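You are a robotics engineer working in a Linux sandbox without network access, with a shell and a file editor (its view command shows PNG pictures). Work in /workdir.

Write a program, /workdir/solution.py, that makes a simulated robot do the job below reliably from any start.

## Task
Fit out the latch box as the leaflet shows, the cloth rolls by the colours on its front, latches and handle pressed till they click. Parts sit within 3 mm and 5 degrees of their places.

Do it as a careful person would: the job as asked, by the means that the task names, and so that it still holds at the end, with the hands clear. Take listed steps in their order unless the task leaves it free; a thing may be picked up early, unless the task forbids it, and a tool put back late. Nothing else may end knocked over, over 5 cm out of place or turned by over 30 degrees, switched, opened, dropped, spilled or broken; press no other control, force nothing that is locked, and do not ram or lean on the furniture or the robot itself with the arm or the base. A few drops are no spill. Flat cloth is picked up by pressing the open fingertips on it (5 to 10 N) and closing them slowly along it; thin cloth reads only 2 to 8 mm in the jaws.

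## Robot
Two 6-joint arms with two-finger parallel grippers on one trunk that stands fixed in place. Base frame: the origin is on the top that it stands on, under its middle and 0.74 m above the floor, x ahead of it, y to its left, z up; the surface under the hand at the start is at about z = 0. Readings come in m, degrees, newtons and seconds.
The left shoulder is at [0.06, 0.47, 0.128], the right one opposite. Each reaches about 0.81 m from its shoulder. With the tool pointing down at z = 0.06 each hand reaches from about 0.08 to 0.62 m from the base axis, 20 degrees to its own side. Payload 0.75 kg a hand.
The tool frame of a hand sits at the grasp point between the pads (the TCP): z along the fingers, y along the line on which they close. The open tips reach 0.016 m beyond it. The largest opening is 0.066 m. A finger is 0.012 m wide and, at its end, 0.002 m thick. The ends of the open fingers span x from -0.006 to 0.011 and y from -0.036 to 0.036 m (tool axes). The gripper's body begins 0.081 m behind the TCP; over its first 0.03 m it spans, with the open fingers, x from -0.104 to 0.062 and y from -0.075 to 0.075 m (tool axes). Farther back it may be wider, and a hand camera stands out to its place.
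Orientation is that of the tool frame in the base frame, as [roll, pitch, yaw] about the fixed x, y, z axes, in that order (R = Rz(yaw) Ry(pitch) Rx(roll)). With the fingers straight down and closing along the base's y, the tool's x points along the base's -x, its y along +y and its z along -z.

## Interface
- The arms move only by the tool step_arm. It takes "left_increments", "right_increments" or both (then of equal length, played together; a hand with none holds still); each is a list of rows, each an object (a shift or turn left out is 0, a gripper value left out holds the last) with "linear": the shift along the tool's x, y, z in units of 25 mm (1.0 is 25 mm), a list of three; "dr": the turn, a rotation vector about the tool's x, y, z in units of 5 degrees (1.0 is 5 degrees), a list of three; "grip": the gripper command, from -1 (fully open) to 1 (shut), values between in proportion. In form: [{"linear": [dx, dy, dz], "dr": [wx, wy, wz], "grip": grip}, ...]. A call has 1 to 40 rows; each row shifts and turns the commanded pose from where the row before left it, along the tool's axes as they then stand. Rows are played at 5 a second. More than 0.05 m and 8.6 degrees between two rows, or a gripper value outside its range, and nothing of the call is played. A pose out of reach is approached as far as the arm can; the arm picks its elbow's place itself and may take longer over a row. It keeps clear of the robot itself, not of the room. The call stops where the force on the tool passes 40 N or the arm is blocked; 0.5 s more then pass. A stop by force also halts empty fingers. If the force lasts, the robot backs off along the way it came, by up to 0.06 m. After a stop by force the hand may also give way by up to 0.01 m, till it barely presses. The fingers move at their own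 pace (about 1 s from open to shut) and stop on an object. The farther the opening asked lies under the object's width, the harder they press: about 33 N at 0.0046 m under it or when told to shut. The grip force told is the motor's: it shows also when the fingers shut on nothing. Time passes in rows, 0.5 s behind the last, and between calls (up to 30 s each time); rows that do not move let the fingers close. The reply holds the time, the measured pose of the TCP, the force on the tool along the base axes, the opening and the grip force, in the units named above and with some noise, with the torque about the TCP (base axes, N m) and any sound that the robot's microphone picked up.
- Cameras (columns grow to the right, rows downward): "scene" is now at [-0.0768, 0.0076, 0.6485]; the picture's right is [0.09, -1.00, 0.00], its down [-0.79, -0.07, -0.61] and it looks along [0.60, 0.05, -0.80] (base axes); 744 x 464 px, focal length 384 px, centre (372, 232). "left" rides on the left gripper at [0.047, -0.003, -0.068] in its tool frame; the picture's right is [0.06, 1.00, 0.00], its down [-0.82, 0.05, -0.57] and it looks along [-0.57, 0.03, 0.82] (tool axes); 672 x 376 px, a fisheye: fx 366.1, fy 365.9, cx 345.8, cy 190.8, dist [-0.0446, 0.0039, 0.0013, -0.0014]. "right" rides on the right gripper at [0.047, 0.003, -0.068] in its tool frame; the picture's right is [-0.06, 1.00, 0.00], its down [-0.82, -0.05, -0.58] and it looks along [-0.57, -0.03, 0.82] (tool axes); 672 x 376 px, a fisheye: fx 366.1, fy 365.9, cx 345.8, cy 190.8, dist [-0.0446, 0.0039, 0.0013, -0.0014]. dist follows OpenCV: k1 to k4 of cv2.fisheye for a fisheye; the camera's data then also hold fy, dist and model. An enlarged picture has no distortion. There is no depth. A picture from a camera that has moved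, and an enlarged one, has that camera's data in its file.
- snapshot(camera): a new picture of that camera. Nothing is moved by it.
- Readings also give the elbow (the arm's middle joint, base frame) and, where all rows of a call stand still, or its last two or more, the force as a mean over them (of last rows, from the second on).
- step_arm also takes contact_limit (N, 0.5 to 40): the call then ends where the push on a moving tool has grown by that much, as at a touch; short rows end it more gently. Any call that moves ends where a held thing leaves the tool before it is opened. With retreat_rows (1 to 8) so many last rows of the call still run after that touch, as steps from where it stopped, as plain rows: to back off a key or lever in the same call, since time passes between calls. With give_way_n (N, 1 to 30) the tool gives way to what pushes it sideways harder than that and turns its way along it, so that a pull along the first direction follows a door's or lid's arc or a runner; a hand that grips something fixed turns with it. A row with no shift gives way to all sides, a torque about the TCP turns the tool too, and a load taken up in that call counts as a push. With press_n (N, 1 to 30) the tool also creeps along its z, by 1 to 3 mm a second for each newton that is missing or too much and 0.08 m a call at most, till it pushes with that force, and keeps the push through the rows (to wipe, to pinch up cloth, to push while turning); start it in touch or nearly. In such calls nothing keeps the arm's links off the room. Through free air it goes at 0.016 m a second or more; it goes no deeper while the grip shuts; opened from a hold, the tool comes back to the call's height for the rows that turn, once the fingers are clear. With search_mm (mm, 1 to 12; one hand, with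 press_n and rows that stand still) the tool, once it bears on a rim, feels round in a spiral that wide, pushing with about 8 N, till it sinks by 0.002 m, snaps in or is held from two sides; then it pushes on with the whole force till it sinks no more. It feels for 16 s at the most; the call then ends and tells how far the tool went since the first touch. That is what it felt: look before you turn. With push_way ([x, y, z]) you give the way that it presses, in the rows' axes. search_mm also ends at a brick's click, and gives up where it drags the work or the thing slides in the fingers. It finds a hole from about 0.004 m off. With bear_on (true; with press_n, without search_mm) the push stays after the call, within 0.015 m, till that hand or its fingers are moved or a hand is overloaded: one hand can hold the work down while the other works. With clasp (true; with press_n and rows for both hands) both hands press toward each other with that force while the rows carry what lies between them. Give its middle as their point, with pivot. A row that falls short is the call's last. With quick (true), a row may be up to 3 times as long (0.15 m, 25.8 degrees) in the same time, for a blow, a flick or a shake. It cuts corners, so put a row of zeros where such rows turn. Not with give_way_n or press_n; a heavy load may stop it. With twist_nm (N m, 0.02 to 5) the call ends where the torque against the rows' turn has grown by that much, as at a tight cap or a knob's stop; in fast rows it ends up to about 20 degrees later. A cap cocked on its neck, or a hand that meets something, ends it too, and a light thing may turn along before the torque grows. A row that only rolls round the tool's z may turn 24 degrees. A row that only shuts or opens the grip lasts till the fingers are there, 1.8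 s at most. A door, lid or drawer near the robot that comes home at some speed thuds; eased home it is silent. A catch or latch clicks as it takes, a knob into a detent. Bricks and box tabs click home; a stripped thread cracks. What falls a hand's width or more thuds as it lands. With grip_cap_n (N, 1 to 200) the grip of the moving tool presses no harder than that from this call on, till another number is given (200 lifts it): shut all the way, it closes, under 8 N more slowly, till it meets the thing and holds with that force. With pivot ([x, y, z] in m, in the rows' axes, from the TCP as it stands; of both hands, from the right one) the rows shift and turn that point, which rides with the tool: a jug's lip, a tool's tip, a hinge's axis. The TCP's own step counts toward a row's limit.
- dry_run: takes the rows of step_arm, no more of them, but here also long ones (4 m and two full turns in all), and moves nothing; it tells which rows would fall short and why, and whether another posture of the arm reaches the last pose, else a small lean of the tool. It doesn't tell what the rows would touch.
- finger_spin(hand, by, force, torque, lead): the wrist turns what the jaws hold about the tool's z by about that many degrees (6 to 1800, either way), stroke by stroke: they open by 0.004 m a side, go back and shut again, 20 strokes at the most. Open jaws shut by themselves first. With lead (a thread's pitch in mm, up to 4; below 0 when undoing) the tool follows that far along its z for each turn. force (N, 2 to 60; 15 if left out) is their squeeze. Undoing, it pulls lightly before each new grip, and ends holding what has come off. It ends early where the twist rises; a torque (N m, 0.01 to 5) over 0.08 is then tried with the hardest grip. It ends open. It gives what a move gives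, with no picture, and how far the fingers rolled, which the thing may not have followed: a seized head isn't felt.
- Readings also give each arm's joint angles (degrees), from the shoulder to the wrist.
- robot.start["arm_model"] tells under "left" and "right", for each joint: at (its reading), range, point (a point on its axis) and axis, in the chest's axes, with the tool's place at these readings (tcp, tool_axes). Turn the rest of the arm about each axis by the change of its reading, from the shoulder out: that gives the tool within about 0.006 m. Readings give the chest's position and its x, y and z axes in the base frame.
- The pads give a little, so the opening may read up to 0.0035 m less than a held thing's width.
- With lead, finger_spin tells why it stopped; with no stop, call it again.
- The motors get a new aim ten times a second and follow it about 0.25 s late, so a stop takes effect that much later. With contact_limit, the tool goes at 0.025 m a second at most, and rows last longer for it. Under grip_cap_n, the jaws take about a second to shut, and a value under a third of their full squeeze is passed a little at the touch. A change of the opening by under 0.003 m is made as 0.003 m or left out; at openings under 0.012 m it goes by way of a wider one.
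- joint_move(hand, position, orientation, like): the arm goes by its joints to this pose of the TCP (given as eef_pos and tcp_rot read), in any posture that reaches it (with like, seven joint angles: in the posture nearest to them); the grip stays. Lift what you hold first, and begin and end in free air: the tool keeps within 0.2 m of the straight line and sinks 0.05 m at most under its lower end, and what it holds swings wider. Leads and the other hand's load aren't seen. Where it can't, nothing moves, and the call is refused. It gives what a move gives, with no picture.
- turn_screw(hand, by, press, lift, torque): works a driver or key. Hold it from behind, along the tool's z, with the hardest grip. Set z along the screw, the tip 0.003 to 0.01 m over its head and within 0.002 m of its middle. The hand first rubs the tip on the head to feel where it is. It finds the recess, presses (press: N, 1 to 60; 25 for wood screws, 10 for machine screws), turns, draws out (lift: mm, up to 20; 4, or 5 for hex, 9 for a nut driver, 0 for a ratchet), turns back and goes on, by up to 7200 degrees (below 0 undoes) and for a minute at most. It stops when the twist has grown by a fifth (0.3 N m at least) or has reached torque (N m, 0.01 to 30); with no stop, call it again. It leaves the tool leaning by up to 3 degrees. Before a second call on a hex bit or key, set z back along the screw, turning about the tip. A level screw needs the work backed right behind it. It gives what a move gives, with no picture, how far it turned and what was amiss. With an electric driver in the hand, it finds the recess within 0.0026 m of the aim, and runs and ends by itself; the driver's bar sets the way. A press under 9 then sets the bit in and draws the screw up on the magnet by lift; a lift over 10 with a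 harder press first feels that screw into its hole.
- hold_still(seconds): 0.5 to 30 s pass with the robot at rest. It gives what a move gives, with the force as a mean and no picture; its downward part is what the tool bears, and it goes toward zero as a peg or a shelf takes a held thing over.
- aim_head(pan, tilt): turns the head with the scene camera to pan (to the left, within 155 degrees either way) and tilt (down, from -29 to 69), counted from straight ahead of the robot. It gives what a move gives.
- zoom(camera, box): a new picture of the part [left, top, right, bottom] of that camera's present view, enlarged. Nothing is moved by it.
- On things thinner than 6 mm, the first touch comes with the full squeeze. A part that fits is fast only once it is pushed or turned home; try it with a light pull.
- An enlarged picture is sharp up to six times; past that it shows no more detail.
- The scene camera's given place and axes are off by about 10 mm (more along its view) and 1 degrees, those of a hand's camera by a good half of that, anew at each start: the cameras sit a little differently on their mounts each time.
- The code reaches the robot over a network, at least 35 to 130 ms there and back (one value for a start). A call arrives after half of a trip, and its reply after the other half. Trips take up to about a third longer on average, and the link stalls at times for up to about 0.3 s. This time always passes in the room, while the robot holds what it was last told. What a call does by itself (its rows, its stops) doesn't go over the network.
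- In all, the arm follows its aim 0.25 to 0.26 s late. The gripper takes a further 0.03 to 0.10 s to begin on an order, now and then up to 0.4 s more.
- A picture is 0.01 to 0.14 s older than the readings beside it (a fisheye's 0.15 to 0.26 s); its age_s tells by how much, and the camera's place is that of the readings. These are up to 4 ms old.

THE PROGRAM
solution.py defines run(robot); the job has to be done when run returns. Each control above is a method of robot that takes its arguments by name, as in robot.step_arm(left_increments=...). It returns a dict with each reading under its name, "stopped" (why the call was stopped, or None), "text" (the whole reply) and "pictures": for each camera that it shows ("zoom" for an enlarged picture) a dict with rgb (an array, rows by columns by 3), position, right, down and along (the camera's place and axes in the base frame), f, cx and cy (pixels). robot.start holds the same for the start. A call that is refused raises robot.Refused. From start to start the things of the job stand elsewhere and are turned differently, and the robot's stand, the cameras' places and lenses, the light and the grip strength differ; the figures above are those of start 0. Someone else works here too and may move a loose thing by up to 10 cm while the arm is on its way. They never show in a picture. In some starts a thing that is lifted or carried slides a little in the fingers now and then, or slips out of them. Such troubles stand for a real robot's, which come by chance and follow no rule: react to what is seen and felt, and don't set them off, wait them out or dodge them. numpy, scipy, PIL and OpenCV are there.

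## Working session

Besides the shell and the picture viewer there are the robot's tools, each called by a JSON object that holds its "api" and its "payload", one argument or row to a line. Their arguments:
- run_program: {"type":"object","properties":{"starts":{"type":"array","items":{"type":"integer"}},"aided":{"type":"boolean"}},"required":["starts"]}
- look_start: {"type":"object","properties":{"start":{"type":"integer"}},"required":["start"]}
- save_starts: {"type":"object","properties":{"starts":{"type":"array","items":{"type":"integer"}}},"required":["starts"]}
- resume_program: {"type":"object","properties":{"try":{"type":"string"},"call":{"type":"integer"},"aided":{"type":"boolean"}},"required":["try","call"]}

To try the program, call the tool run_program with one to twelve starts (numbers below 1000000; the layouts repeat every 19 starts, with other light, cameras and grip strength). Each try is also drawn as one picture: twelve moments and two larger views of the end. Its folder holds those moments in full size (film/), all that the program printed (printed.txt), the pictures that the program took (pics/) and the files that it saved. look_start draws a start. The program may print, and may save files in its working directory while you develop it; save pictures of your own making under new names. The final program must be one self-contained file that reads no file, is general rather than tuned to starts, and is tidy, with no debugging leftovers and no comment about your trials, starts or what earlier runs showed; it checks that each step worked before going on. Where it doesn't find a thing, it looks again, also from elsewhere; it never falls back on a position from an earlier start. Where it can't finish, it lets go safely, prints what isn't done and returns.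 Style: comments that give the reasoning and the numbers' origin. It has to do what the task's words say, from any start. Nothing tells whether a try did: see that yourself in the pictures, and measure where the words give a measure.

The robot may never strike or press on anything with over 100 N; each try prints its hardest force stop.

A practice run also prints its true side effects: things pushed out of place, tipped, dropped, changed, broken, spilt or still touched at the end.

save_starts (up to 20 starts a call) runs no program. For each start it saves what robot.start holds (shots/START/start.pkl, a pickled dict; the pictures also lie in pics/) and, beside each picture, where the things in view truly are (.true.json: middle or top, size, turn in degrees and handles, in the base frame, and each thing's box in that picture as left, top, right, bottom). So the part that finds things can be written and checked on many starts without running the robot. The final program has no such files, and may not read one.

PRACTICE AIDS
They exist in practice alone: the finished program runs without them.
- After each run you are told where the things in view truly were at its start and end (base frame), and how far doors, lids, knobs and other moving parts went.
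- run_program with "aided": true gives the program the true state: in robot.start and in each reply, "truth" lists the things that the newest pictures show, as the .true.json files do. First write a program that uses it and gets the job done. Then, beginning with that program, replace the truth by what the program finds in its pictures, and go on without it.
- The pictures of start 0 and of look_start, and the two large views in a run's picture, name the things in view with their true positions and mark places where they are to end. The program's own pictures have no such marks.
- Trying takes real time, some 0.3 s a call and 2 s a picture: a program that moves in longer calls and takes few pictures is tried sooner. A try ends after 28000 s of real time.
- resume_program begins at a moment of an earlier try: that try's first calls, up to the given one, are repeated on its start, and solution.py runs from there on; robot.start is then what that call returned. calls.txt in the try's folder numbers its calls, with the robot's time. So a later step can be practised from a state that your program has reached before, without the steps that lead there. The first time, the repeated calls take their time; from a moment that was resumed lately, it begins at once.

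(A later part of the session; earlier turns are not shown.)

```bash
cd /workdir; cat src/7_job.py; cat dev/wrap.py tools/lg.sh
```

```text
# -------------------------------------------------------------------------------------- the job

class Job:
    # Where each hand looks at the kit before it works: x, y towards its side, z, heading inwards.
    LOOKOUTS = [(60, 240, 235, 90), (-40, 130, 215, 45), (-30, 310, 200, 15), (110, 330, 190, 60), (0, 200, 230, 70)]
    # Where it looks for parts that the scene camera does not show.
    SEARCHES = [(x, y, 190, heading) for y in (400, 260, 110) for x, heading in ((-40, 0), (100, 20), (60, 100))]
    TOLERANCE = (2.5, 4.0)  # the task's 3 mm and 5 degrees, less the error of a measurement
    PATIENCE = 12           # moves and setbacks in a row that fill no place

    def __init__(self, robot):
        self.link = Link(robot)
        self.arms = [Arm(self.link, name) for name in ("right", "left")]
        self.scene = Scene(self.link, self.arms)
        self.planner = Planner(self.scene)
        self.steps = leaflet_steps()
        self.attempts = 0
        self.wary = True  # till the kit has been looked over anew, any doubt is a reason to do that

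    # ---- getting about and looking

    def prepare(self):
        for arm in self.arms:
            arm.go_to_park()
        for arm in self.arms:
            arm.find_mount()
        self.scene.find_kit()
        self.scene.take_stock()
        for arm in self.arms[::-1]:
            self.calibrate(arm)
            self.park(arm)

    @staticmethod
    def lookout(arm, x, y, z, heading):
        side = np.sign(arm.shoulder[1])
        return at(x, side * y, z, yaw=-side * heading) @ DOWN

    def calibrate(self, arm):
        """Learns the arm's errors from high up, where some centimetres of them do no harm."""
        good = 0
        for pose in (self.lookout(arm, *lookout) for lookout in self.LOOKOUTS):
            if good < 4 and arm.effort(pose) < np.inf:
                arm.follow(arm.sweep(arm.pose, pose))
                good += self.scene.look(arm, self.scene.pictures(arm))
        if good < 3:
            raise Stuck(f"the {arm.name} hand's camera does not recognise the kit")

    def travel(self, arm, goal):
        for other in self.arms:
            if other is not arm:
                self.park(other)
        arm.follow(self.planner.route(arm, goal))

    def park(self, arm):
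        if not arm.is_parked():
            arm.follow(self.planner.route(arm, arm.base @ arm.parked()))

    def search(self, kind):
        """Looks for the lost parts of a kind with the hands' cameras."""
        for arm, lookout in itertools.product(self.arms, self.SEARCHES):
            lost = [part for part in self.scene.loose() if part.kind is kind and part.sureness < Scene.CERTAIN]
            pose = self.lookout(arm, *lookout)
            if lost and arm.effort(pose) < 5:
                self.travel(arm, pose)
                views = self.scene.pictures(arm)
                self.scene.look(arm, views)
                self.scene.survey(views, lost)

    def recover(self, kind):
        """Takes the hands away and finds the loose parts anew, at least those of one kind."""
        views = []
        for arm in self.arms:
            if arm.load:
                self.put_aside(arm)
            if not arm.is_parked():
                views = self.scene.pictures(arm)
                if not self.scene.look(arm, views):
                    views = []
                self.park(arm)
        self.scene.survey([self.scene.close_up(tile) for tile in Scene.TILES] + views, self.scene.loose())
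        self.search(kind)
        self.wary = False

    def around(self, part, pose, margin):
        """Points that frame a close-up of a part at a pose."""
        points = carry(pose, part.shape.skin)
        return np.r_[points - margin, points + margin]

    def see_resting(self, arm, part, margin=None, least=0.55):
        """Finds the part where it should stand; with a margin round it, in the scene camera too."""
        part.doubt = part.resting(1.5, 1.5)
        self.scene.look(arm, self.scene.pictures(arm, margin and self.around(part, part.pose, margin)), [part])
        if part.agreement < least:
            raise Setback(f"the {part.kind.name} is not where it was")

    def see_held(self, arm):
        """Finds the part in the fingers: where it was, or where a slide explains the pictures better."""
        part = arm.load
        if not arm.holds():
            raise Setback(f"the {part.kind.name} has slipped out of the fingers")
        part.pose = arm.pose @ arm.grip
        views = self.scene.pictures(arm, self.around(part, part.pose, 30))
        part.doubt = arm.grip_doubt((0.6, 0.3, 0.6), (0.5, 0.6, 0.5))
        lids = [other for other in self.scene.parts if other.kind is LID and other.fitted]
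        for lid in lids:
            lid.doubt = lid.resting(0.3, 0.1)
        self.scene.look(arm, views, [part, *lids])
        for shift, degrees in ((3, 3), (8, 15)):
            trial = Body(part.shape, part.pose, arm.grip_doubt((shift, 0.4, shift), (1, degrees, 1)))
            Fit(views, [trial, self.scene.surroundings(part)])
            if trial.match > part.match + 0.08 and trial.seen > 0.7 * part.seen:
                part.pose, part.match = trial.pose, trial.match
            if part.agreement > 0.75:
                break
        if part.agreement < 0.6:
            raise Setback(f"the {part.kind.name} is not seen in the fingers")
        arm.grip = inverse(arm.pose) @ part.pose

    # ---- handling a part

    def grasp(self, part, transfer):
        hold, arm, part.pose = transfer.hold, transfer.hold.arm, transfer.source
        arm.set_opening(hold.opening)
        self.travel(arm, part.pose @ hold.pose @ at(z=-APPROACH))
        self.see_resting(arm, part, 70, least=0.7 if self.wary else 0.6)
        if self.scene.changed and self.wary:
            raise Setback("a part near the hand has been moved")
        arm.settle(part.pose @ hold.pose @ at(z=-22), PAD[:3, 3], 1.2)
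        try:
            arm.glide(part.pose @ hold.pose)
            self.see_resting(arm, part)
            arm.settle(part.pose @ hold.pose, PAD[:3, 3], 0.8)
            arm.set_opening(0)
            arm.load, arm.width, arm.grip = part, hold.width, inverse(arm.pose) @ part.pose
            arm.grip[1, 3] = inverse(hold.pose)[1, 3]  # the fingers centre it
            if not arm.holds():
                raise Setback(f"the fingers missed the {part.kind.name}")
        except Setback:
            self.let_go(arm, hold.opening)
            raise

    def let_go(self, arm, opening):
        arm.load = None
        arm.set_opening(opening)
        arm.glide(arm.pose @ at(z=-APPROACH))

    def put(self, arm, target):
        """Sets the held part down at the target, sighting it over its guides first."""
        part, kind, depth = arm.load, arm.load.kind, guide_depth(arm.load.kind, target)

        def over(height):
            return at(z=height) @ target @ inverse(arm.grip)

        def way_to(height):
            return target[:3, 3] + [0, 0, height] - (arm.pose @ arm.grip)[:3, 3]

        def height():
            return -way_to(0)[2]

        if np.greater(apart(arm.pose @ arm.grip, target), (5, 8)).any():
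            self.travel(arm, over(depth + 14))
            self.see_held(arm)
            skin = carry(over(0), arm.gripper(arm.opening + 4).skin)
            if arm.effort(over(0)) == np.inf or clearance(skin, self.scene.obstacles(arm, but=part)) < -0.5:
                raise Setback(f"the {kind.name} has slid too far in the fingers")
            if depth:
                arm.settle(over(depth + 5), arm.grip[:3, 3], 1.5 * kind.play)
                self.see_held(arm)
                arm.settle(over(depth + 3), arm.grip[:3, 3], 0.6 * kind.play)
        stalls = 0
        while height() > 5.5:
            # The first 8 mm of the guides are entered by a move of their own, as they are the hard part.
            level = depth - 8 if depth and height() > depth - 4 else max(height() - 18, 3)
            if height() - level > 13:
                arm.glide(over(level), step=4, free=False)
            else:
                arm.nudge(arm.grip[:3, 3], way_to(level), free=False)
            if height() > level + 2.5:
                stalls += 1
                if stalls > 3:
                    raise Setback(f"the {kind.name} does not go in")
                self.see_held(arm)
                arm.feel(arm.grip[:3, 3], way_to(max(height() - 6, level)), radius=0.5 + 0.5 * stalls)
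        if depth and not kind.snaps:
            # Just over the floor of its place it is free to be centred.
            self.see_held(arm)
            arm.settle(over(3), arm.grip[:3, 3], 0.7)
        arm.nudge(arm.grip[:3, 3], way_to(0), free=False, force=2)
        self.see_held(arm)
        if np.greater(kind.apart(part.pose, target), np.add(self.TOLERANCE, kind.snaps)).any():
            raise Setback(f"the {kind.name} does not sit right")

    def persist(self, arm, target, tries=3):
        """Puts the held part at the target, drawing it back and trying again if need be."""
        for left in range(tries)[::-1]:
            try:
                return self.put(arm, target)
            except Setback as setback:
                if not arm.holds():
                    raise
                arm.glide(at(z=8) @ arm.pose, free=False)
                if not left:
                    raise
                print(f"Trying again: {setback}.")

    def release(self, arm, target):
        """Lets go of the part at the target, and sees that it stays there."""
        part = arm.load
        self.let_go(arm, min(arm.width + 10, OPEN))
        if not (part.kind.snaps and guide_depth(part.kind, target)):
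            part.pose = slid(target, part.pose)  # it has settled on the floor of its place
        self.see_resting(arm, part, 30)

    def put_aside(self, arm):
        """Frees a hand whose part has fallen or will not go where it should."""
        if not arm.holds():
            arm.load.pose, arm.load = None, None
            return
        haven = self.planner.aside(arm)
        if haven is None:
            raise Stuck(f"the {arm.load.kind.name} cannot be put down as it is held")
        self.persist(arm, haven)
        self.release(arm, haven)

    def press(self, arm):
        """Pushes the held part home, harder each time, and gives whether it clicked."""
        clicks, angles = self.link.clicks, arm.angles
        try:
            for force in (12, 16, 19, 22, 25, 28):  # push fits take up to 24 N
                if self.link.clicks == clicks:
                    arm.drive([angles] * 2, free=False, force=force)
        except Setback as stop:
            print(f"While pressing: {stop}.")
        arm.drive([arm.angles] * 2, free=False)
        self.see_held(arm)
        return self.link.clicks > clicks

    # ---- the leaflet's steps

    def target(self, place):
        """The handle goes by the lid, and a latch by the lid's and the box's slots together."""
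        pose = self.scene.box.pose @ place.pose
        for lid in (part for part in self.scene.parts if part.kind is LID and part.fitted):
            by_lid = min((lid.pose @ twin @ at(z=-LID_Z) @ place.pose for twin in LID.twins()),
                         key=lambda other: apart(other, pose)[1])
            pose = slid(pose, by_lid, 0.5 if place.kind is LATCH else 1)
        return pose

    def sits(self, place, part):
        return part.pose is not None and np.less(
            part.kind.apart(part.pose, self.scene.box.pose @ place.pose), self.TOLERANCE).all()

    def advance(self, places):
        """Brings one part to, or nearer to, the first of these places for which there is a way."""
        for place in places:
            target = self.target(place)
            parts = [part for part in self.scene.loose()
                     if (part.kind, part.paint) == (place.kind, place.paint) and part.pose is not None]
            for part in sorted(parts, key=lambda part: apart(part.pose, target)[0]):
                if part.sureness < Scene.CERTAIN and self.wary:
                    raise Setback(f"the {part.kind.name} has not been seen clearly")
                if transfer := self.planner.plan(part, target):
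                    return self.fit(place, part, transfer)
        raise Setback(f"no part for {places[0].name} is found or within reach")

    def fit(self, place, part, transfer):
        arm, kind = transfer.hold.arm, part.kind
        regrip = np.less(apart(transfer.source, transfer.target), (5, 8)).all()
        self.grasp(part, transfer)
        if not regrip:
            arm.glide(at(z=rise(kind, part.pose)) @ arm.pose)
        self.persist(arm, transfer.target)
        home = kind.apart(transfer.target, self.target(place))[0] < 5
        if home and kind.snaps:
            # A leaning or stretched arm pushes badly; then the part is taken again with a better hold.
            home = (regrip or arm.effort(arm.pose) < 1.8) and self.press(arm)
        self.release(arm, transfer.target)
        if home and self.sits(place, part):
            place.part, part.fitted, self.attempts, self.wary = part, True, 0, True

    def inspect(self, kinds):
        """Looks at the fitted parts of these kinds with the hands away, and opens each place that is amiss."""
        for arm in self.arms:
            self.park(arm)
        places = [place for step in self.steps for place in step if place.kind in kinds and place.part]
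        view = self.scene.close_up(grid((-60, 60), (-165, 165), (10, 165)))
        self.scene.survey([view], [place.part for place in places])
        for place in places:
            if not self.sits(place, place.part):
                place.part.fitted, place.part = False, None
        if not all(place.part for place in places):
            raise Setback("a part that was fitted is no longer in its place")

    def open_places(self):
        return [[place for place in step if place.part is None] for step in self.steps]

    def work(self):
        upset = False
        while True:
            places = next(filter(None, self.open_places()), None)
            try:
                if upset and places:
                    self.recover(places[0].kind)
                upset = False
                if not places:
                    return self.inspect([LID, LATCH, HANDLE])
                if places[0].kind is LID and self.wary:
                    self.inspect([ROLL])
                self.advance(places)
            except Setback as setback:
                print(f"Setback: {setback}.")
                upset = True
            self.attempts += 1
            if self.attempts > self.PATIENCE:
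                raise Stuck("too many tries have failed")


def run(robot):
    job = Job(robot)
    job.prepare()
    job.work()
"""development wrapper: logs and overlays"""
import os,sys,time,pickle,traceback,warnings; warnings.simplefilter("ignore")
os.environ['OPENBLAS_NUM_THREADS']='1'
import numpy as np, cv2, glob, types
cv2.setNumThreads(1)
np.set_printoptions(precision=2,suppress=True,linewidth=200)
def load():
    src=''.join(open(f).read() for f in sorted(glob.glob('/workdir/src/[0-9]_*.py')))
    m=types.ModuleType('sol'); sys.modules['sol']=m; m.__src__=src
    fn='/tmp/sol_%d.py'%os.getpid(); open(fn,'w').write(src)
    exec(compile(src,fn,'exec'),m.__dict__); return m
S=load(); LOG=None; N=[0]; STATE={'clock':0,'save':True,'truth':None}
def log(*a):
    global LOG
    if LOG is None: LOG=open('log.txt','w')
    print('%6.1f %5.1f'%(STATE['clock'],time.process_time()),*a,file=LOG,flush=True)
def pp(P):
    if P is None: return 'None'
    e=S.Rotation.from_matrix(P[:3,:3]).as_euler('xyz',degrees=True)
    return '(%.1f %.1f %.1f | %.1f %.1f %.1f)'%(*P[:3,3],*e)
def tw(x): return '[%.2f %.2f %.2f | %.2f %.2f %.2f]'%(*x[:3],*np.degrees(x[3:]))
def overlay(fit,k=1.5):
    ims=[]
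    for v in fit.views:
        im=cv2.resize(np.clip(v.image[...,::-1],0,255).astype(np.uint8),None,fx=k,fy=k,interpolation=cv2.INTER_CUBIC)
        for view,body,P,D,w in fit.marks:
            if view is not v: continue
            c=(0,0,255) if isinstance(body,S.Part) else (0,255,0) if body.doubt is None else (255,80,0)
            for u in (v.project(S.carry(body.pose,P))+.5)*k-.5: cv2.circle(im,(int(round(u[0]*4)),int(round(u[1]*4))),4,c,-1,cv2.LINE_AA,2)
        ims.append(im)
    w=max(i.shape[1] for i in ims)
    return np.vstack([np.pad(i,((0,0),(0,w-i.shape[1]),(0,0))) for i in ims])
def name(b):
    for k in (S.LONG,S.SHORT,S.ROLL,S.LID,S.LATCH,S.HANDLE):
        if b.shape is k.shape: return k.name.split()[-1 if k is S.ROLL else 0]
    return b.kind.name if isinstance(b,S.Part) else 'board' if b.shape is S.BOARD else 'box' if b.shape is S.BOX else 'hand' if len(b.shape.planes) else 'cam' if not len(b.shape.edges) else 'fing'
def things(r):
    T=r.get('truth')
    return T.get('things') if isinstance(T,dict) else T
def truth(sc,views,p):
    T=getattr(views[-1],'truth',None) or getattr(views[0],'truth',None)
    if not T: return ''
    for t in T:
        if 'latch box' in t.get('name',''): STATE['boxtrue']=np.array(t['centre'])*1000
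    key=p.kind.name.split()[-1] if p.kind in (S.ROLL,S.LID,S.HANDLE) else p.kind.name
    T=[t for t in T if key in t.get('name','') and 'box' not in t['name'] and 'centre' in t]
    if not T: return ''
    if 'origin' not in STATE: return ''
    mid=S.carry(p.pose,p.shape.corners.reshape(-1,3).max(0)*[0,0,.5])+STATE['origin']
    t=min(T,key=lambda t:np.linalg.norm(np.array(t['centre'])*1000-mid))
    return 'ERR %s'%(mid-np.array(t['centre'])*1000).round(1)
def patch():
    c0=S.Link.call
    def call(self,control,**a):
        r=c0(self,control,**a); STATE['truth']=things(r); return r
    S.Link.call=call
    p0=S.Planner.plan
    def plan(self,part,target):
        t=time.process_time(); T=p0(self,part,target)
        log('=====',part.kind.name,pp(part.pose),'->',pp(target),'%.1fs'%(time.process_time()-t),T and (T.hold.arm.name,'cost %.1f'%T.cost,'via',pp(T.target),'tilt %.0f %.0f'%(S.tilt(T.source@T.hold.pose),S.tilt(T.target@T.hold.pose)),'bend %.0f %.0f'%tuple(np.degrees(T.hold.arm.angles_for(P@T.hold.pose)[2]) for P in (T.source,T.target))))
        return T
    S.Planner.plan=plan
    def pr(*a): log('PRINT',*a); dump('setback%04d'%STATE['clock'],STATE['job']); print('%.0f'%STATE['clock'],*a)
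    S.print=pr
    f0=S.Fit.__init__
    def init(self,views,bodies):
        before=[b.pose for b in bodies]; t=time.process_time(); f0(self,views,bodies)
        caller=sys._getframe(1).f_code.co_name
        if caller=='measure' and not STATE.get('all'): return
        if caller=='see_held': log('     slid?',f'{bodies[0].seen}/{bodies[0].match:.2f}',tw(S.twist(before[0],bodies[0].pose))); return
        N[0]+=1
        log(f'fit {N[0]:03d} {caller} {time.process_time()-t:.1f}s',' '.join(f'{name(b)}'+(f' {b.seen}/{b.match:.2f}' if b.seen else '')+(tw(S.twist(p,b.pose)) if b.doubt is not None else '') for b,p in zip(bodies,before) if b.doubt is not None or b.seen and (name(b)=='board' or b.match<0.6)))
        if STATE['save']: cv2.imwrite(f'f{N[0]:03d}.jpg',overlay(self),[1,80])
    S.Fit.__init__=init
    m0=S.Link.move
    def move(self,control,**a):
        r=m0(self,control,**a); STATE['clock']=r['clock']; STATE['n']=STATE.get('n',0)+1
        known=('clock','left_','right_','chest','head pan','truth','The joints allow','From here')
        extra=[l for l in r['text'].split('\n') if l.strip() and not l.startswith(known) and 'joints allow' not in l]
        if extra or r['stopped']: log('   <<',control,r['stopped'],extra)
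        return r
    S.Link.move=move
    v0=S.View.__init__
    def vinit(self,pic):
        v0(self,pic); self.pic=pic; self.truth=STATE['truth']
    S.View.__init__=vinit
    a0=S.Arm.drive
    r0=S.Arm.rows_to; REC=STATE.setdefault('rec',[])
    def rows_to(self,commands):
        STATE['cmds']=np.array([self.unchain(c) for c in commands]); return r0(self,commands)
    S.Arm.rows_to=rows_to
    def drive(self,path,*a,**k):
        start=self.angles; c0=self.unchain(self.command); t0=STATE['clock']; fv=self.friction.values.copy()
        try: return a0(self,path,*a,**k)
        finally:
            REC.append(dict(arm=self.name,start=start,c0=c0,path=np.array(path),cmds=STATE['cmds'],end=self.angles,load=self.load.kind.name if self.load else None,args=(a,k),t0=t0,t1=STATE['clock'],fv=fv,lev=self.levers(self.angles),by=sys._getframe(2).f_code.co_name+'/'+sys._getframe(3).f_code.co_name,F=self.link.readings[self.name+'_force'],M=self.link.readings[self.name+'_moment'],J=self.motion(self.angles)))
            pass
            rd=self.link.readings; G=self.pose_of(path[-1]); f=sys._getframe(1); names=[]
            while f and len(names)<3:
                if f.f_code.co_name!='follow': names.append(f.f_code.co_name)
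                f=f.f_back
            log('  '+'/'.join(names[::-1]),f'{self.name[0]} n={len(path)} to',pp(G),'off',tw(S.twist(G,self.pose)),'F',np.array(rd[self.name+'_force']).round(),'op %.1f'%self.opening,('load '+pp(self.pose@self.grip)) if self.load else '')
    S.Arm.drive=drive
    l0=S.Scene.look
    def look(self,arm,views,parts=()):
        r=l0(self,arm,views,parts)
        log('     look',r,'CHANGED'*bool(self.changed),'op %.1f'%arm.opening,*[p.kind.name+' '+pp(p.pose) for p in parts],*[truth(self,views,p) for p in parts[:1]])
        return r
    S.Scene.look=look
    s0=S.Scene.survey
    def survey(self,views,*a,**k):
        if STATE.setdefault('surveys',0)<12: STATE['surveys']+=1; dump('survey%03d'%(N[0]+1),STATE['job'],views,*a)
        t=time.process_time(); s0(self,views,*a,**k); log('survey %.1fs'%(time.process_time()-t))
        for p in a[0]:
            log('    ',p.kind.name,p.paint,pp(p.pose),p.seen,'%.2f %.2f'%(p.match,p.sureness))
        f=types.SimpleNamespace(views=views,bodies=[p for p in self.parts if p.pose is not None]); S.Fit.sample(f); N[0]+=1
        log('survey picture',N[0]); cv2.imwrite(f'f{N[0]:03d}.jpg',overlay(f,1),[1,88])
    S.Scene.survey=survey

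def _kind(n): return next(k for k in (S.LONG,S.SHORT,S.ROLL,S.LID,S.LATCH,S.HANDLE) if k.name==n)
S.Kind.__reduce__=lambda k:(_kind,(k.name,))
S.Link.__getstate__=lambda l:dict(robot=None,clicks=0,readings={k:v for k,v in l.readings.items() if k!='pictures'})
def _vstate(v):
    d=dict(v.__dict__); d['_edge_maps']={}; d['image']=np.clip(v.image,0,255).round().astype(np.uint8); d.pop('pic',None); return d
def _vset(v,d): v.__dict__.update(d); v.image=v.image.astype(np.float32)
S.View.__getstate__=_vstate; S.View.__setstate__=_vset
def dump(tag,*things): pickle.dump(things,open(f'{tag}.pkl','wb'))
def full(robot,steps=None):
    patch(); job=STATE['job']=S.Job(robot)
    T=things(robot.start)
    if T:
        t=[t for t in T if 'long' in t['name']]
        if t: STATE['origin']=np.array([241,round((t[0]['centre'][1]*1000+311)/50)*50-6,0])
    if steps: job.steps=[job.steps[k] for k in steps]
    try:
        job.prepare(); job.work(); print('DONE')
    except Exception: log(traceback.format_exc()); print(traceback.format_exc()[-160:])
    pickle.dump(STATE['rec'],open('rec.pkl','wb'))
#!/bin/bash
# short view of a log: run [from-clock] [to-clock] [pattern]
awk -v a=${2:-0} -v b=${3:-99999} '$1+0>=a && $1+0<=b && $1 ~ /^[0-9.]+$/' runs/$1/log.txt | grep -E "${4:-.}" | sed -E 's/^ *([0-9.]+) +[0-9.]+ +/\1 /; s/box\[0.00 0.00 0.00 \| 0.00 0.00 0.00\] //; s/(box [0-9]+\/[0-9.]+)\[[^]]*\]/\1/; s/-0\.0 /0 /g; s/ op [0-9.]+//' | cut -c1-${W:-200}
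```

```bash
cd /workdir; ls runs | tail -8; W=230 tools/lg.sh 018_start12 150 330 "=====|PRINT|heard|look|slid|feel|nudge" | head -90
```

```text
017_start0
017_start4
017_start6
017_start7
018_start12
018_start14
018_start4
018_start6
153.3 put/feel/trace r n=20 to (0.4 -0.1 80.0 | 179.3 23.4 -90.0) off [0.06 0.20 2.41 | 0.31 -0.07 0.02] F [-3. -7. -3.] load (-0.1 0.5 19.4 | 0.2 0.4 0.1)
153.3 fit 027 look 0.5s cam[-0.19 -0.40 -0.11 | -0.05 0.10 0.00] box 2537/0.90 board 1087/0.85 lid 320/0.58 long 522/0.81[-0.22 -0.05 0.19 | -0.11 0.05 -0.04]
153.3 look True  long divider (-0.3 0.5 19.6 | 0.1 0.4 0.1) ERR [-0.1 -0.6 -0.4]
153.3 slid? 521/0.80 [0.00 0.01 0.00 | -0.01 -0.00 -0.00]
156.0 settle/nudge/trace r n=3 to (0.4 -0.5 79.7 | 179.2 23.4 -90.0) off [0.04 0.41 0.66 | 0.12 -0.09 -0.08] F [ 1.  4. -2.] load (-0.1 0.5 17.6 | 0 0.4 0.0)
157.7 put/nudge/trace r n=3 to (0.4 -0.3 76.7 | 179.2 23.2 -90.1) off [0.25 0.01 0.33 | 0.22 -0.12 -0.01] F [2. 8. 1.] load (0.2 0.2 14.3 | -0.1 0.4 -0.0)
157.7 fit 028 look 0.6s cam[-0.08 0.19 0.26 | -0.07 0.08 0.05] box 2541/0.89 board 1103/0.82 long 517/0.83[-0.23 0.27 0.14 | 0.04 0.13 0.11]
157.7 look True  long divider (-0.1 0.5 14.4 | -0.1 0.5 0.1) ERR [ 0.2 -0.5  0.4]
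157.7 slid? 518/0.85 [-0.00 -0.00 0.00 | -0.00 -0.00 -0.00]
162.1 fit 029 look 0.6s cam[0.39 -0.21 0.27 | -0.04 0.11 0.04] box 2461/0.88 board 1099/0.86 long 558/0.87[-0.18 -0.03 0.00 | 0.00 0.00 -0.10]
162.1 look True  long divider (-0.2 0.5 14.0 | 0 0 -0.0) ERR [-0.2 -0.5 -0. ]
162.1 ===== short divider (-0.1 -205.1 10.0 | 0.0 0.0 -0.0) -> (0.0 77.1 14.0 | 0.0 0.0 -0.0) 1.5s ('right', 'cost 1.7', 'via', '(0.0 -76.5 14.0 | 0.0 0.0 180.0)', 'tilt 12 12', 'bend 82 61')
171.0 fit 030 look 0.6s cam[-1.06 1.46 1.22 | 0.41 0.28 -0.03] box 1220/0.90 board 1756/0.87 short 207/0.97[0.03 0.02 0.00 | 0.00 0.00 -0.00]
171.0 look True  short divider (-0.1 -205.1 10.0 | 0.0 0 -0.0) ERR [-0.1 -0.1 -0. ]
175.4 settle/nudge/trace r n=2 to (32.3 -205.2 89.9 | 179.9 -11.8 -179.9) off [0.01 -0.14 -1.04 | -0.03 0.05 -0.02] F [-2. -2. -4.] 
177.2 fit 031 look 0.3s cam[-0.50 0.51 0.83 | 0.16 0.08 0.03] box 351/0.89 board 494/0.87 short 163/0.93[-0.03 0.01 0.00 | 0.00 0.00 -0.03]
177.2 look True  short divider (-0.1 -205.1 10.0 | 0.0 0 -0.1) ERR [-0.1 -0.1 -0. ]
179.3 settle/nudge/trace r n=2 to (27.8 -205.2 68.3 | -180.0 -12.1 179.8) off [-1.02 -0.43 -0.61 | -0.30 0.17 0.18] F [-1. -1. -2.] 
180.9 settle/nudge/trace r n=2 to (27.8 -205.1 68.3 | -179.8 -12.2 179.8) off [0.64 -0.43 0.19 | 0.07 -0.01 0.03] F [2. 4. 1.] 
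182.7 settle/nudge/trace r n=2 to (27.7 -205.1 68.3 | -179.9 -12.2 180.0) off [0.49 -0.78 0.35 | -0.09 0.10 -0.09] F [ 1. -1.  0.] 
184.3 settle/nudge/trace r n=2 to (27.8 -205.1 68.3 | -179.8 -12.3 180.0) off [0.22 -0.81 -0.45 | -0.10 0.20 -0.10] F [ 0.  1. -1.] 
185.8 settle/nudge/trace r n=2 to (27.8 -205.1 68.3 | -179.8 -12.4 180.0) off [-0.74 0.52 -0.10 | -0.11 -0.04 -0.09] F [ 2.  2. -0.] 
187.4 settle/nudge/trace r n=2 to (27.8 -205.1 68.3 | -179.6 -12.3 179.8) off [-0.19 0.39 0.05 | 0.09 0.01 0.10] F [3. 4. 1.] 
201.2 fit 032 look 0.3s cam[0.25 0.90 2.16 | 0.27 -0.09 -0.15] box 1683/0.73 board 1056/0.73 short 19/0.26 roll 4/0.25 roll 15/0.33 lid 409/0.57 short 152/0.84[-0.05 1.15 2.10 | 0.55 0.02 -0.36]
201.2 look True  short divider (-0.2 -75.8 98.6 | -0.6 0.1 179.8) ERR [-2.3 -0.2 -0.4]
201.2 slid? 151/0.82 [-1.77 0.12 -1.98 | -0.04 0.60 0.02]
203.5 fit 033 look 0.2s cam[-0.23 0.51 -0.10 | 0.09 0.02 0.02] box 1637/0.73 board 1056/0.75 short 14/0.29 roll 2/0.00 roll 16/0.50 roll 9/0.44 short 153/0.86[-0.39 0.69 -0.22 | 0.16 0.06 0.01]
203.5 look True  short divider (-0.6 -76.5 87.1 | -0.3 -0.1 179.8) ERR [-2.5  0.4  0.1]
203.5 slid? 151/0.87 [-2.14 0.08 -2.25 | -0.09 1.02 0.07]
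205.8 settle/nudge/trace r n=3 to (-27.5 -76.5 143.5 | 179.8 -12.2 -0.0) off [-0.27 0.11 -0.92 | 0.01 0.15 0.01] F [0. 7. 1.] load (-0.4 -76.5 83.9 | 0 -0.3 179.8)
208.2 put/nudge/trace r n=6 to (-27.2 -75.6 132.6 | 178.8 -11.8 0.2) off [-0.70 0.19 5.00 | 0.61 -0.11 0.24] F [-2. -6. -2.] load (-0.6 -75.8 78.9 | 0.4 -0.4 180.0)
208.2 fit 034 look 0.3s cam[-0.17 0.04 0.22 | -0.02 -0.01 -0.07] box 1576/0.72 board 1028/0.72 short 9/0.11 roll 11/0.45 roll 8/0.50 short 152/0.84[-0.06 -0.05 0.11 | -0.11 -0.05 -0.01]
208.2 look True  short divider (-0.7 -75.8 79.0 | 0.5 -0.4 180.0) ERR [-3.4 -0.6 -1. ]
208.2 slid? 152/0.86 [-1.31 0.03 -1.64 | -0.09 0.27 0.04]
214.0 put/feel/trace r n=20 to (-27.3 -75.5 132.8 | 178.9 -11.9 0.3) off [-0.17 0.00 4.18 | 0.54 -0.12 -0.02] F [ 3. 12.  4.] load (0 -76.0 78.2 | 0.5 -0.4 179.9)
216.0 put/nudge/trace r n=4 to (-27.3 -75.6 132.8 | 178.9 -11.9 0.2) off [0.06 0.31 3.83 | 0.55 -0.10 -0.06] F [ 2. 18.  7.] load (0.2 -75.7 77.8 | 0.4 -0.4 179.8)
216.0 fit 035 look 0.2s cam[-0.17 -0.02 0.19 | -0.03 0.02 0.01] box 1576/0.72 board 1032/0.71 short 9/0.56 short 153/0.84[-0.15 -0.06 0.04 | -0.11 0.00 0.12]
216.0 look True  short divider (0.0 -75.8 77.9 | 0.5 -0.4 179.9) ERR [-3.8 -0.5 -2.1]
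216.0 slid? 151/0.86 [-1.54 0.04 -1.85 | -0.08 0.44 0.03]
221.7 put/feel/trace r n=20 to (-27.3 -75.6 132.9 | 179.0 -11.9 0.1) off [0.30 -0.11 3.35 | 0.34 -0.00 -0.31] F [1. 9. 4.] load (0.3 -76.5 77.3 | 0.6 -0.5 179.6)
223.9 fit 036 look 0.3s cam[1.50 0.38 -0.28 | -0.04 -0.19 0.02] box 1545/0.62 board 1066/0.72 short 40/0.47 roll 8/0.50 short 152/0.82[2.02 0.26 -0.43 | -0.27 -0.26 0.18]
223.9 look True  short divider (1.6 -75.1 69.8 | -0.9 0.6 179.9) ERR [-2.7  0.4 -5.3]
223.9 slid? 147/0.83 [-0.22 -0.01 -0.84 | -0.09 -0.58 -0.05]
229.7 put/feel/trace r n=20 to (-28.6 -76.9 122.5 | -179.6 -12.7 -0.2) off [-0.43 -0.15 3.46 | 0.46 0.03 -0.23] F [2. 7. 2.] load (-0.6 -76.4 67.1 | -0.6 0.4 179.8)
233.5 PRINT Trying again: the short divider does not go in.
235.4 PRINT Trying again: no clear way was found for the hand.
237.6 fit 037 look 0.2s cam[1.95 0.06 1.04 | 0.17 -0.15 0.01] box 1700/0.86 board 1055/0.80 lid 406/0.57 short 150/0.62[2.28 0.76 1.25 | 0.11 -0.35 1.23]
237.6 look True  short divider (3.1 -76.4 98.1 | -0.3 0.3 -179.2) ERR [ -4.1   0.4 -10.9]
237.6 slid? 147/0.71 [3.39 0.10 0.68 | -0.10 -2.05 0.34]
237.6 slid? 112/0.38 [-9.22 0.31 -18.51 | 1.60 14.35 -1.54]
239.8 fit 038 look 0.3s cam[0.46 0.31 0.31 | 0.07 0.06 0.03] box 1554/0.86 board 1076/0.79 short 146/0.71[0.46 0.35 0.32 | 0.02 0.00 0.04]
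239.8 look True  short divider (-0.6 -76.2 86.3 | 0.1 -0.2 -179.9) ERR [-2.5 -0.1 -9.7]
239.8 slid? 146/0.74 [1.12 -0.08 0.83 | 0.02 -1.14 -0.12]
239.8 slid? 115/0.51 [-3.65 0.39 -17.93 | 2.02 7.24 -1.68]
242.2 settle/nudge/trace r n=2 to (-29.2 -76.3 144.5 | -179.9 -9.8 -1.7) off [0.58 -0.14 1.22 | 0.15 -0.03 0.07] F [-0. -6. -4.] load (0.5 -76.5 86.2 | 0.2 -0.2 -179.9)
245.0 put/nudge/trace r n=8 to (-29.3 -75.5 133.4 | 178.9 -9.5 -1.4) off [0.19 -0.26 -1.83 | -0.11 0.15 -0.06] F [ 0. -1. -4.] load (-0.4 -77.2 71.8 | 1.5 -0.6 -179.9)
247.1 fit 039 look 0.2s cam[0.56 0.37 0.08 | 0.09 0.03 0.08] box 1470/0.89 board 1077/0.79 short 145/0.74[0.62 0.53 0.12 | 0.12 -0.03 0.03]
247.1 look True  short divider (0.5 -75.9 57.8 | -0.4 0.2 179.9) ERR [ -1.6   0.9 -10.2]
247.1 slid? 141/0.76 [1.27 -0.10 1.00 | 0.03 -1.26 -0.17]
247.1 slid? 103/0.71 [-3.43 0.67 -20.62 | 2.22 4.62 -1.13]
252.9 put/feel/trace r n=20 to (-29.6 -76.6 113.1 | -179.7 -10.0 -1.8) off [-0.27 -0.11 2.54 | 0.36 -0.10 0.13] F [ 0.  0. -1.] load (-0.3 -76.2 56.4 | -0.3 0.2 -180.0)
255.1 fit 040 look 0.4s cam[0.29 -0.01 0.31 | 0.01 0.01 -0.06] box 1399/0.86 board 986/0.82 short 144/0.59[0.33 -0.19 0.36 | -0.25 -0.05 0.06]
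255.1 look True  short divider (-1.4 -74.9 47.0 | -0.6 0.3 -179.9) ERR [ -2.6   0.8 -14. ]
255.1 slid? 82/0.48 [0.76 -0.35 -3.93 | 2.16 0.23 -1.45]
255.1 slid? 100/0.57 [-2.40 1.16 -23.76 | 1.71 4.88 -0.06]
257.6 PRINT Setback: the short divider is not seen in the fingers.
260.4 PRINT Trying again: no clear way was found for the hand.
272.5 fit 041 look 0.2s cam[-1.24 0.63 0.88 | 0.24 0.31 -0.06] box 1082/0.92 board 1467/0.86 short 299/0.46[-1.59 0.54 1.46 | 0.42 0.55 0.81]
272.5 look True  short divider (-1.5 -204.7 40.5 | 0.4 0.6 0.9) ERR [  2.9  -1.9 -13.5]
272.5 slid? 307/0.51 [-4.22 0.18 3.80 | -0.11 4.60 -0.22]
272.5 slid? 311/0.52 [-15.50 0.73 9.53 | -0.21 13.47 -1.36]
274.8 PRINT Trying again: the short divider is not seen in the fingers.
277.8 fit 042 look 0.3s cam[-0.33 0.29 0.13 | 0.10 0.11 0.08] box 1082/0.91 board 1415/0.83 short 298/0.43[-0.55 -0.27 0.63 | 0.07 0.35 1.01]
277.8 look True  short divider (-0.4 -205.4 40.7 | 0.0 0.3 1.0) ERR [  1.8  -1.4 -13.3]
277.8 slid? 304/0.49 [-3.57 0.42 2.63 | 0.21 1.74 -0.08]
277.8 slid? 306/0.52 [-5.38 0.85 5.64 | 0.25 5.36 -0.53]
280.2 PRINT Setback: the short divider is not seen in the fingers.
283.4 fit 043 look 0.4s cam[-0.24 0.06 0.20 | 0.06 0.03 -0.01] box 1086/0.90 board 1407/0.85 short 298/0.45[-0.45 0.09 0.49 | 0.29 0.20 0.32]
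283.4 look True  short divider (0.4 -204.6 40.0 | 0.3 0.2 0.5) ERR [  2.5  -1.8 -13. ]
283.4 slid? 301/0.51 [-2.18 -0.05 3.58 | -0.04 2.67 0.48]
283.4 slid? 308/0.53 [-5.19 0.24 5.75 | -0.01 6.67 -0.02]
286.0 PRINT Trying again: the short divider is not seen in the fingers.
289.3 fit 044 look 0.4s cam[-0.30 0.10 -0.07 | 0.09 0.04 0.02] box 1078/0.91 board 1508/0.83 short 298/0.48[-0.36 0.39 0.17 | 0.47 0.12 0.17]
289.3 look True  short divider (-0.9 -206.1 40.5 | 0.3 0.2 0.0) ERR [  2.3  -1.3 -13.5]
289.3 slid? 299/0.48 [0.48 0.23 0.84 | 0.35 -0.85 0.51]
289.3 slid? 302/0.50 [-2.95 0.21 0.87 | 0.18 1.04 -0.03]
292.0 PRINT Trying again: the short divider is not seen in the fingers.
295.0 fit 045 look 0.3s cam[-0.26 0.01 0.15 | -0.04 0.03 -0.02] box 1086/0.90 board 1408/0.85 short 298/0.48[-0.22 0.05 0.34 | 0.24 0.06 0.21]
295.0 look True  short divider (0.8 -204.5 40.7 | 0.3 0.0 0.3) ERR [  2.8  -1.7 -13.3]
295.0 slid? 303/0.53 [-2.72 0.10 3.66 | 0.16 4.34 0.53]
```

```bash
cd /workdir; cat tools/mos.py; python - <<'E'
import cv2
a=cv2.imread('runs/018_start12/f032.jpg'); print(a.shape)
E
```

```text
import sys,cv2,numpy as np
def mos(out,files,cols=2,scale=1.0):
    ims=[cv2.imread(f) if isinstance(f,str) else f for f in files]
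    h=max(i.shape[0] for i in ims); w=max(i.shape[1] for i in ims)
    P=[]
    for i in ims:
        c=np.zeros((h,w,3),np.uint8); c[:i.shape[0],:i.shape[1]]=i; P.append(c)
    while len(P)%cols: P.append(np.zeros((h,w,3),np.uint8))
    m=np.vstack([np.hstack(P[i:i+cols]) for i in range(0,len(P),cols)])
    if scale!=1: m=cv2.resize(m,None,fx=scale,fy=scale,interpolation=cv2.INTER_AREA if scale<1 else cv2.INTER_CUBIC)
    cv2.imwrite(out,m)
if __name__=='__main__':
    mos(sys.argv[1],sys.argv[4:],int(sys.argv[2]),float(sys.argv[3]))
(1260, 1116, 3)
```

View /workdir/runs/018_start12/f032.jpg

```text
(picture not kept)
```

```bash
cd /workdir; W=230 tools/lg.sh 018_start14 150 700 "=====|PRINT|heard|look|slid|feel" | cut -c1-190 | head -64
```

```text
163.4 fit 026 look 0.3s cam[0.87 1.59 1.28 | 0.29 -0.13 -0.47] box 1709/0.72 board 640/0.54 short 2/0.00 lid 242/0.56 short 175/0.86[0.99 1.96 1.41 | 0.52 -0.17 -0.82]
163.4 look True  short divider (0.1 26.9 99.1 | -0.5 0.2 179.3) ERR [-1.  -0.3  0.1]
163.4 slid? 177/0.88 [1.17 0.11 0.81 | 0.14 -1.53 -0.10]
165.9 fit 027 look 0.3s cam[1.21 -0.17 0.18 | -0.03 -0.07 0.35] box 1665/0.86 board 590/0.79 lid 255/0.56 short 176/0.83[1.35 -0.01 0.29 | 0.01 -0.16 0.31]
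165.9 look True  short divider (0.2 24.9 86.6 | 0.0 0.1 -179.7) ERR [ 0.2 -0.  -0.4]
165.9 slid? 176/0.90 [1.38 0.06 0.94 | 0.09 -1.72 -0.06]
183.4 fit 028 look 0.3s cam[0.68 0.75 0.10 | 0.20 -0.14 0.11] box 1502/0.84 board 857/0.78 roll 12/0.17 short 168/0.80[0.85 1.23 0.17 | 0.37 -0.15 0.19]
183.4 look True  short divider (0.3 26.1 17.9 | 0.0 -0.2 179.9) ERR [ 0.3  0.1 -0.1]
183.4 slid? 167/0.81 [0.16 -0.04 0.09 | -0.04 -0.22 0.00]
187.9 fit 029 look 0.3s cam[0.11 -0.22 0.19 | -0.01 -0.06 -0.01] box 1459/0.84 board 849/0.79 roll 8/0.50 roll 9/0.00 short 166/0.88[0.18 -0.20 0.25 | 0.04 -0.08 -0.03]
187.9 look True  short divider (-0.5 25.6 14.1 | 0.3 -0.3 179.8) ERR [-0.3 -0.2  0.1]
187.9 slid? 164/0.88 [0.42 -0.01 0.30 | -0.00 -0.48 -0.01]
192.4 fit 030 look 0.3s cam[0.38 0.33 0.54 | 0.03 -0.04 0.03] box 1535/0.84 board 869/0.81 short 80/1.00[0.09 -0.51 0.00 | 0.00 0.00 -0.05]
192.4 look True  short divider (-0.4 25.1 14.0 | 0.0 0.0 179.7) ERR [-0.4  0.1  0. ]
192.4 ===== short divider (-0.4 25.1 14.0 | 0.0 0.0 179.7) -> (-0.1 76.7 14.0 | 0.0 0.0 -0.0) 0.8s ('left', 'cost 0.6', 'via', '(-0.1 76.7 14.0 | 0.0 0.0 -0.0)', 'tilt 0 0', 'bend 69 83')
214.7 fit 031 look 1.0s cam[-1.60 -1.21 -0.15 | -0.27 -0.20 -0.12] box 2239/0.82 board 1391/0.82 short 1/0.00 short 177/0.75[0.37 0.19 0.00 | 0.00 -0.00 0.10]
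214.7 look True  short divider (0 25.3 14.0 | 0.0 0 -0.2) ERR [-0.   0.3  0. ]
221.7 fit 032 look 0.4s cam[0.21 0.02 0.05 | -0.05 -0.00 -0.02] box 1265/0.78 board 349/0.73 lid 104/0.57 short 161/0.78[-0.15 -0.01 0.00 | -0.00 0.00 -0.04]
221.7 look True  short divider (-0.2 25.3 14.0 | 0.0 0 -0.2) ERR [-0.2  0.3  0. ]
231.0 fit 033 look 0.4s cam[0.08 -0.37 0.19 | -0.04 0.07 -0.02] box 2250/0.85 board 623/0.80 lid 564/0.59 short 259/0.77[-0.10 -0.19 -0.14 | 0.13 0.13 0.08]
231.0 look True  short divider (1.1 76.5 95.8 | 0.1 0.1 0.0) ERR [ 0.1 -0.5 -0.2]
231.0 slid? 252/0.78 [-0.50 0.01 -1.13 | 0.07 0.63 -0.05]
233.7 fit 034 look 0.4s cam[-0.26 0.02 -0.11 | -0.07 0.00 -0.04] box 2200/0.84 board 640/0.80 lid 522/0.59 short 253/0.75[-0.24 -0.08 -0.27 | -0.06 -0.00 -0.05]
233.7 look True  short divider (-0.1 76.9 86.6 | 0.1 -0.1 0.1) ERR [-0.2 -0.1 -0.4]
233.7 slid? 248/0.77 [-0.48 0.03 -1.23 | 0.09 0.65 -0.04]
244.4 fit 035 look 0.4s cam[-0.27 -0.17 0.08 | -0.12 -0.03 -0.01] box 1934/0.82 board 1006/0.83 short 214/0.80[-0.06 -0.15 0.12 | -0.00 -0.20 0.04]
244.4 look True  short divider (-0.3 77.2 19.3 | 0.2 -0.2 -0.1) ERR [0.6 0.1 0.3]
244.4 slid? 216/0.75 [-0.81 0.06 -0.95 | 0.10 0.76 -0.04]
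249.2 fit 036 look 0.3s cam[0.02 0.23 0.21 | 0.02 -0.02 -0.06] box 1948/0.82 board 995/0.85 short 214/0.74[0.15 0.22 0.22 | -0.01 -0.09 -0.06]
249.2 look True  short divider (-0.3 76.9 14.0 | 0.7 0.1 -0.0) ERR [ 0.8 -0.5 -0. ]
249.2 slid? 212/0.75 [0.09 -0.07 -0.05 | -0.06 -0.06 -0.03]
249.2 slid? 54/0.24 [-21.22 0.55 -20.08 | 0.35 32.08 0.84]
253.5 fit 037 look 0.7s cam[0.08 -0.24 -0.10 | -0.04 -0.01 0.01] box 2076/0.86 board 1095/0.84 roll 5/0.20 short 226/0.90[-0.35 0.03 0.00 | 0.00 0.00 -0.05]
253.5 look True  short divider (-0.7 77.0 14.0 | 0 0 -0.1) ERR [ 0.3 -0.   0. ]
253.5 ===== short divider (-0.1 -250.1 10.0 | 0.0 0.0 0.0) -> (-0.1 25.6 14.0 | 0.0 0.0 0.0) 1.0s ('right', 'cost 1.5', 'via', '(-0.1 25.6 14.0 | 0.0 0.0 -180.0)', 'tilt 12 12', 'bend 108 62
270.1 fit 038 look 0.6s cam[-0.67 0.71 0.79 | 0.13 0.10 -0.05] box 928/0.87 board 1729/0.84 short 216/0.84[-0.06 0.03 0.00 | 0.00 0.00 -0.03]
270.1 look True  short divider (-0.1 -250.1 10.0 | 0.0 0 0.0) ERR [-0.1 -0.1 -0. ]
274.8 fit 039 look 0.2s cam[-0.34 0.19 0.33 | 0.03 0.06 0.06] box 77/0.74 board 690/0.78 lid 28/0.45 short 184/0.91[0.24 0.04 0.00 | 0.00 0.00 -0.06]
274.8 look True  short divider (0.1 -250.0 10.0 | 0 0 -0.0) ERR [ 0.1 -0.  -0. ]
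290.9 fit 040 look 0.5s cam[1.48 1.02 0.44 | 0.18 -0.07 0.08] box 1672/0.87 board 617/0.70 roll 4/0.50 lid 257/0.55 short 178/0.91[1.73 1.55 0.18 | 0.81 -0.09 -0.32]
290.9 look True  short divider (1.5 27.0 98.3 | -1.1 0.2 179.7) ERR [ 1.4 -0.5  2.3]
290.9 slid? 178/0.91 [-0.33 0.14 -0.58 | 0.11 -0.33 -0.02]
293.8 fit 041 look 0.5s cam[0.11 -0.00 0.24 | -0.02 0.03 -0.03] box 1635/0.87 board 604/0.77 roll 1/0.00 lid 259/0.52 short 175/0.95[0.05 0.07 0.14 | 0.09 0.03 -0.05]
293.8 look True  short divider (-1.2 24.5 86.1 | 0.0 -0.1 -179.9) ERR [ 1.9 -0.4  2.1]
293.8 slid? 122/0.94 [-0.46 0.08 -0.61 | 0.07 -0.17 0.00]
302.6 fit 042 look 0.4s cam[-0.06 0.44 -0.14 | 0.09 -0.13 0.09] box 1565/0.87 board 602/0.76 lid 238/0.57 short 123/0.84[0.21 0.55 0.06 | 0.05 -0.24 0.09]
302.6 look True  short divider (-0.1 27.3 80.4 | 0.6 -0.4 -179.9) ERR [ 2.1 -0.4  2.4]
302.6 slid? 123/0.85 [1.97 -0.06 1.56 | -0.03 -1.85 -0.04]
308.9 put/feel/trace r n=20 to (-27.1 26.9 132.9 | 178.1 -11.5 0.8) off [0.30 0.83 5.74 | 0.65 -0.06 0.03] F [-2. -9. -2.] load (0.2 27.0 80.1 | 0.7 -0.5 -180.0)
311.2 fit 043 look 0.4s cam[-0.04 -0.05 0.07 | -0.00 -0.02 0.01] box 1571/0.87 board 598/0.72 lid 238/0.57 short 176/0.91[-0.11 0.02 -0.06 | 0.09 0.02 0.00]
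311.2 look True  short divider (0.4 26.8 79.7 | 0.6 -0.6 179.9) ERR [1.7 0.1 2.7]
311.2 slid? 175/0.93 [-1.05 -0.03 -1.03 | -0.04 0.39 0.01]
317.4 put/feel/trace r n=20 to (-26.9 26.9 132.7 | 178.0 -11.4 0.8) off [0.92 0.58 5.58 | 0.69 -0.26 -0.12] F [ 4. 18. 10.] load (1.1 26.8 79.7 | 0.6 -0.5 179.8)
319.4 fit 044 look 0.3s cam[-0.04 0.01 0.02 | -0.02 -0.01 -0.06] box 1578/0.88 board 596/0.72 lid 238/0.55 short 123/0.86[0.02 -0.11 0.13 | -0.10 -0.08 -0.07]
319.4 look True  short divider (1.4 26.6 79.7 | 0.7 -0.3 179.8) ERR [ 1.5 -0.   2.7]
319.4 slid? 126/0.87 [1.27 -0.07 0.97 | -0.05 -1.36 -0.02]
325.6 put/feel/trace r n=20 to (-27.2 27.0 132.5 | 178.0 -11.6 0.7) off [1.19 -0.12 5.67 | 0.71 -0.16 -0.13] F [ -4. -16.  -6.] load (1.2 26.1 79.7 | 0.7 -0.3 179.8)
329.4 PRINT Trying again: the short divider does not go in.
331.5 fit 045 look 0.5s cam[0.54 0.14 0.13 | 0.04 -0.00 -0.03] box 1639/0.88 board 620/0.70 roll 3/0.33 lid 232/0.53 short 178/0.90[0.47 0.20 0.10 | 0.07 0.01 -0.01]
331.5 look True  short divider (0.4 27.2 95.2 | -0.1 -0.1 179.9) ERR [1.5 0.2 3.2]
331.5 slid? 124/0.94 [-0.34 0.13 -0.37 | 0.11 -0.07 0.00]
334.2 fit 046 look 0.3s cam[-0.11 0.15 0.28 | 0.03 0.05 0.02] box 1636/0.88 board 572/0.76 roll 3/0.33 lid 253/0.52 short 123/0.94[-0.25 0.25 0.19 | 0.08 0.07 0.03]
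334.2 look True  short divider (0.3 26.1 88.6 | -0.4 0 179.9) ERR [ 2.3 -0.1  2.6]
334.2 slid? 122/0.92 [-0.80 0.00 -0.81 | -0.03 0.24 0.01]
```

```bash
cd /workdir; python - <<'E'
import cv2,numpy as np
a=cv2.imread('runs/018_start14/f033.jpg'); b=cv2.imread('runs/018_start14/f040.jpg')
m=np.vstack([np.hstack([a[:564,150:850],b[:564,150:850]]),np.hstack([a[564:,200:900],b[564:,200:900]])])
cv2.imwrite('/tmp/m.jpg',m)
E
```

```text
(no output)
```

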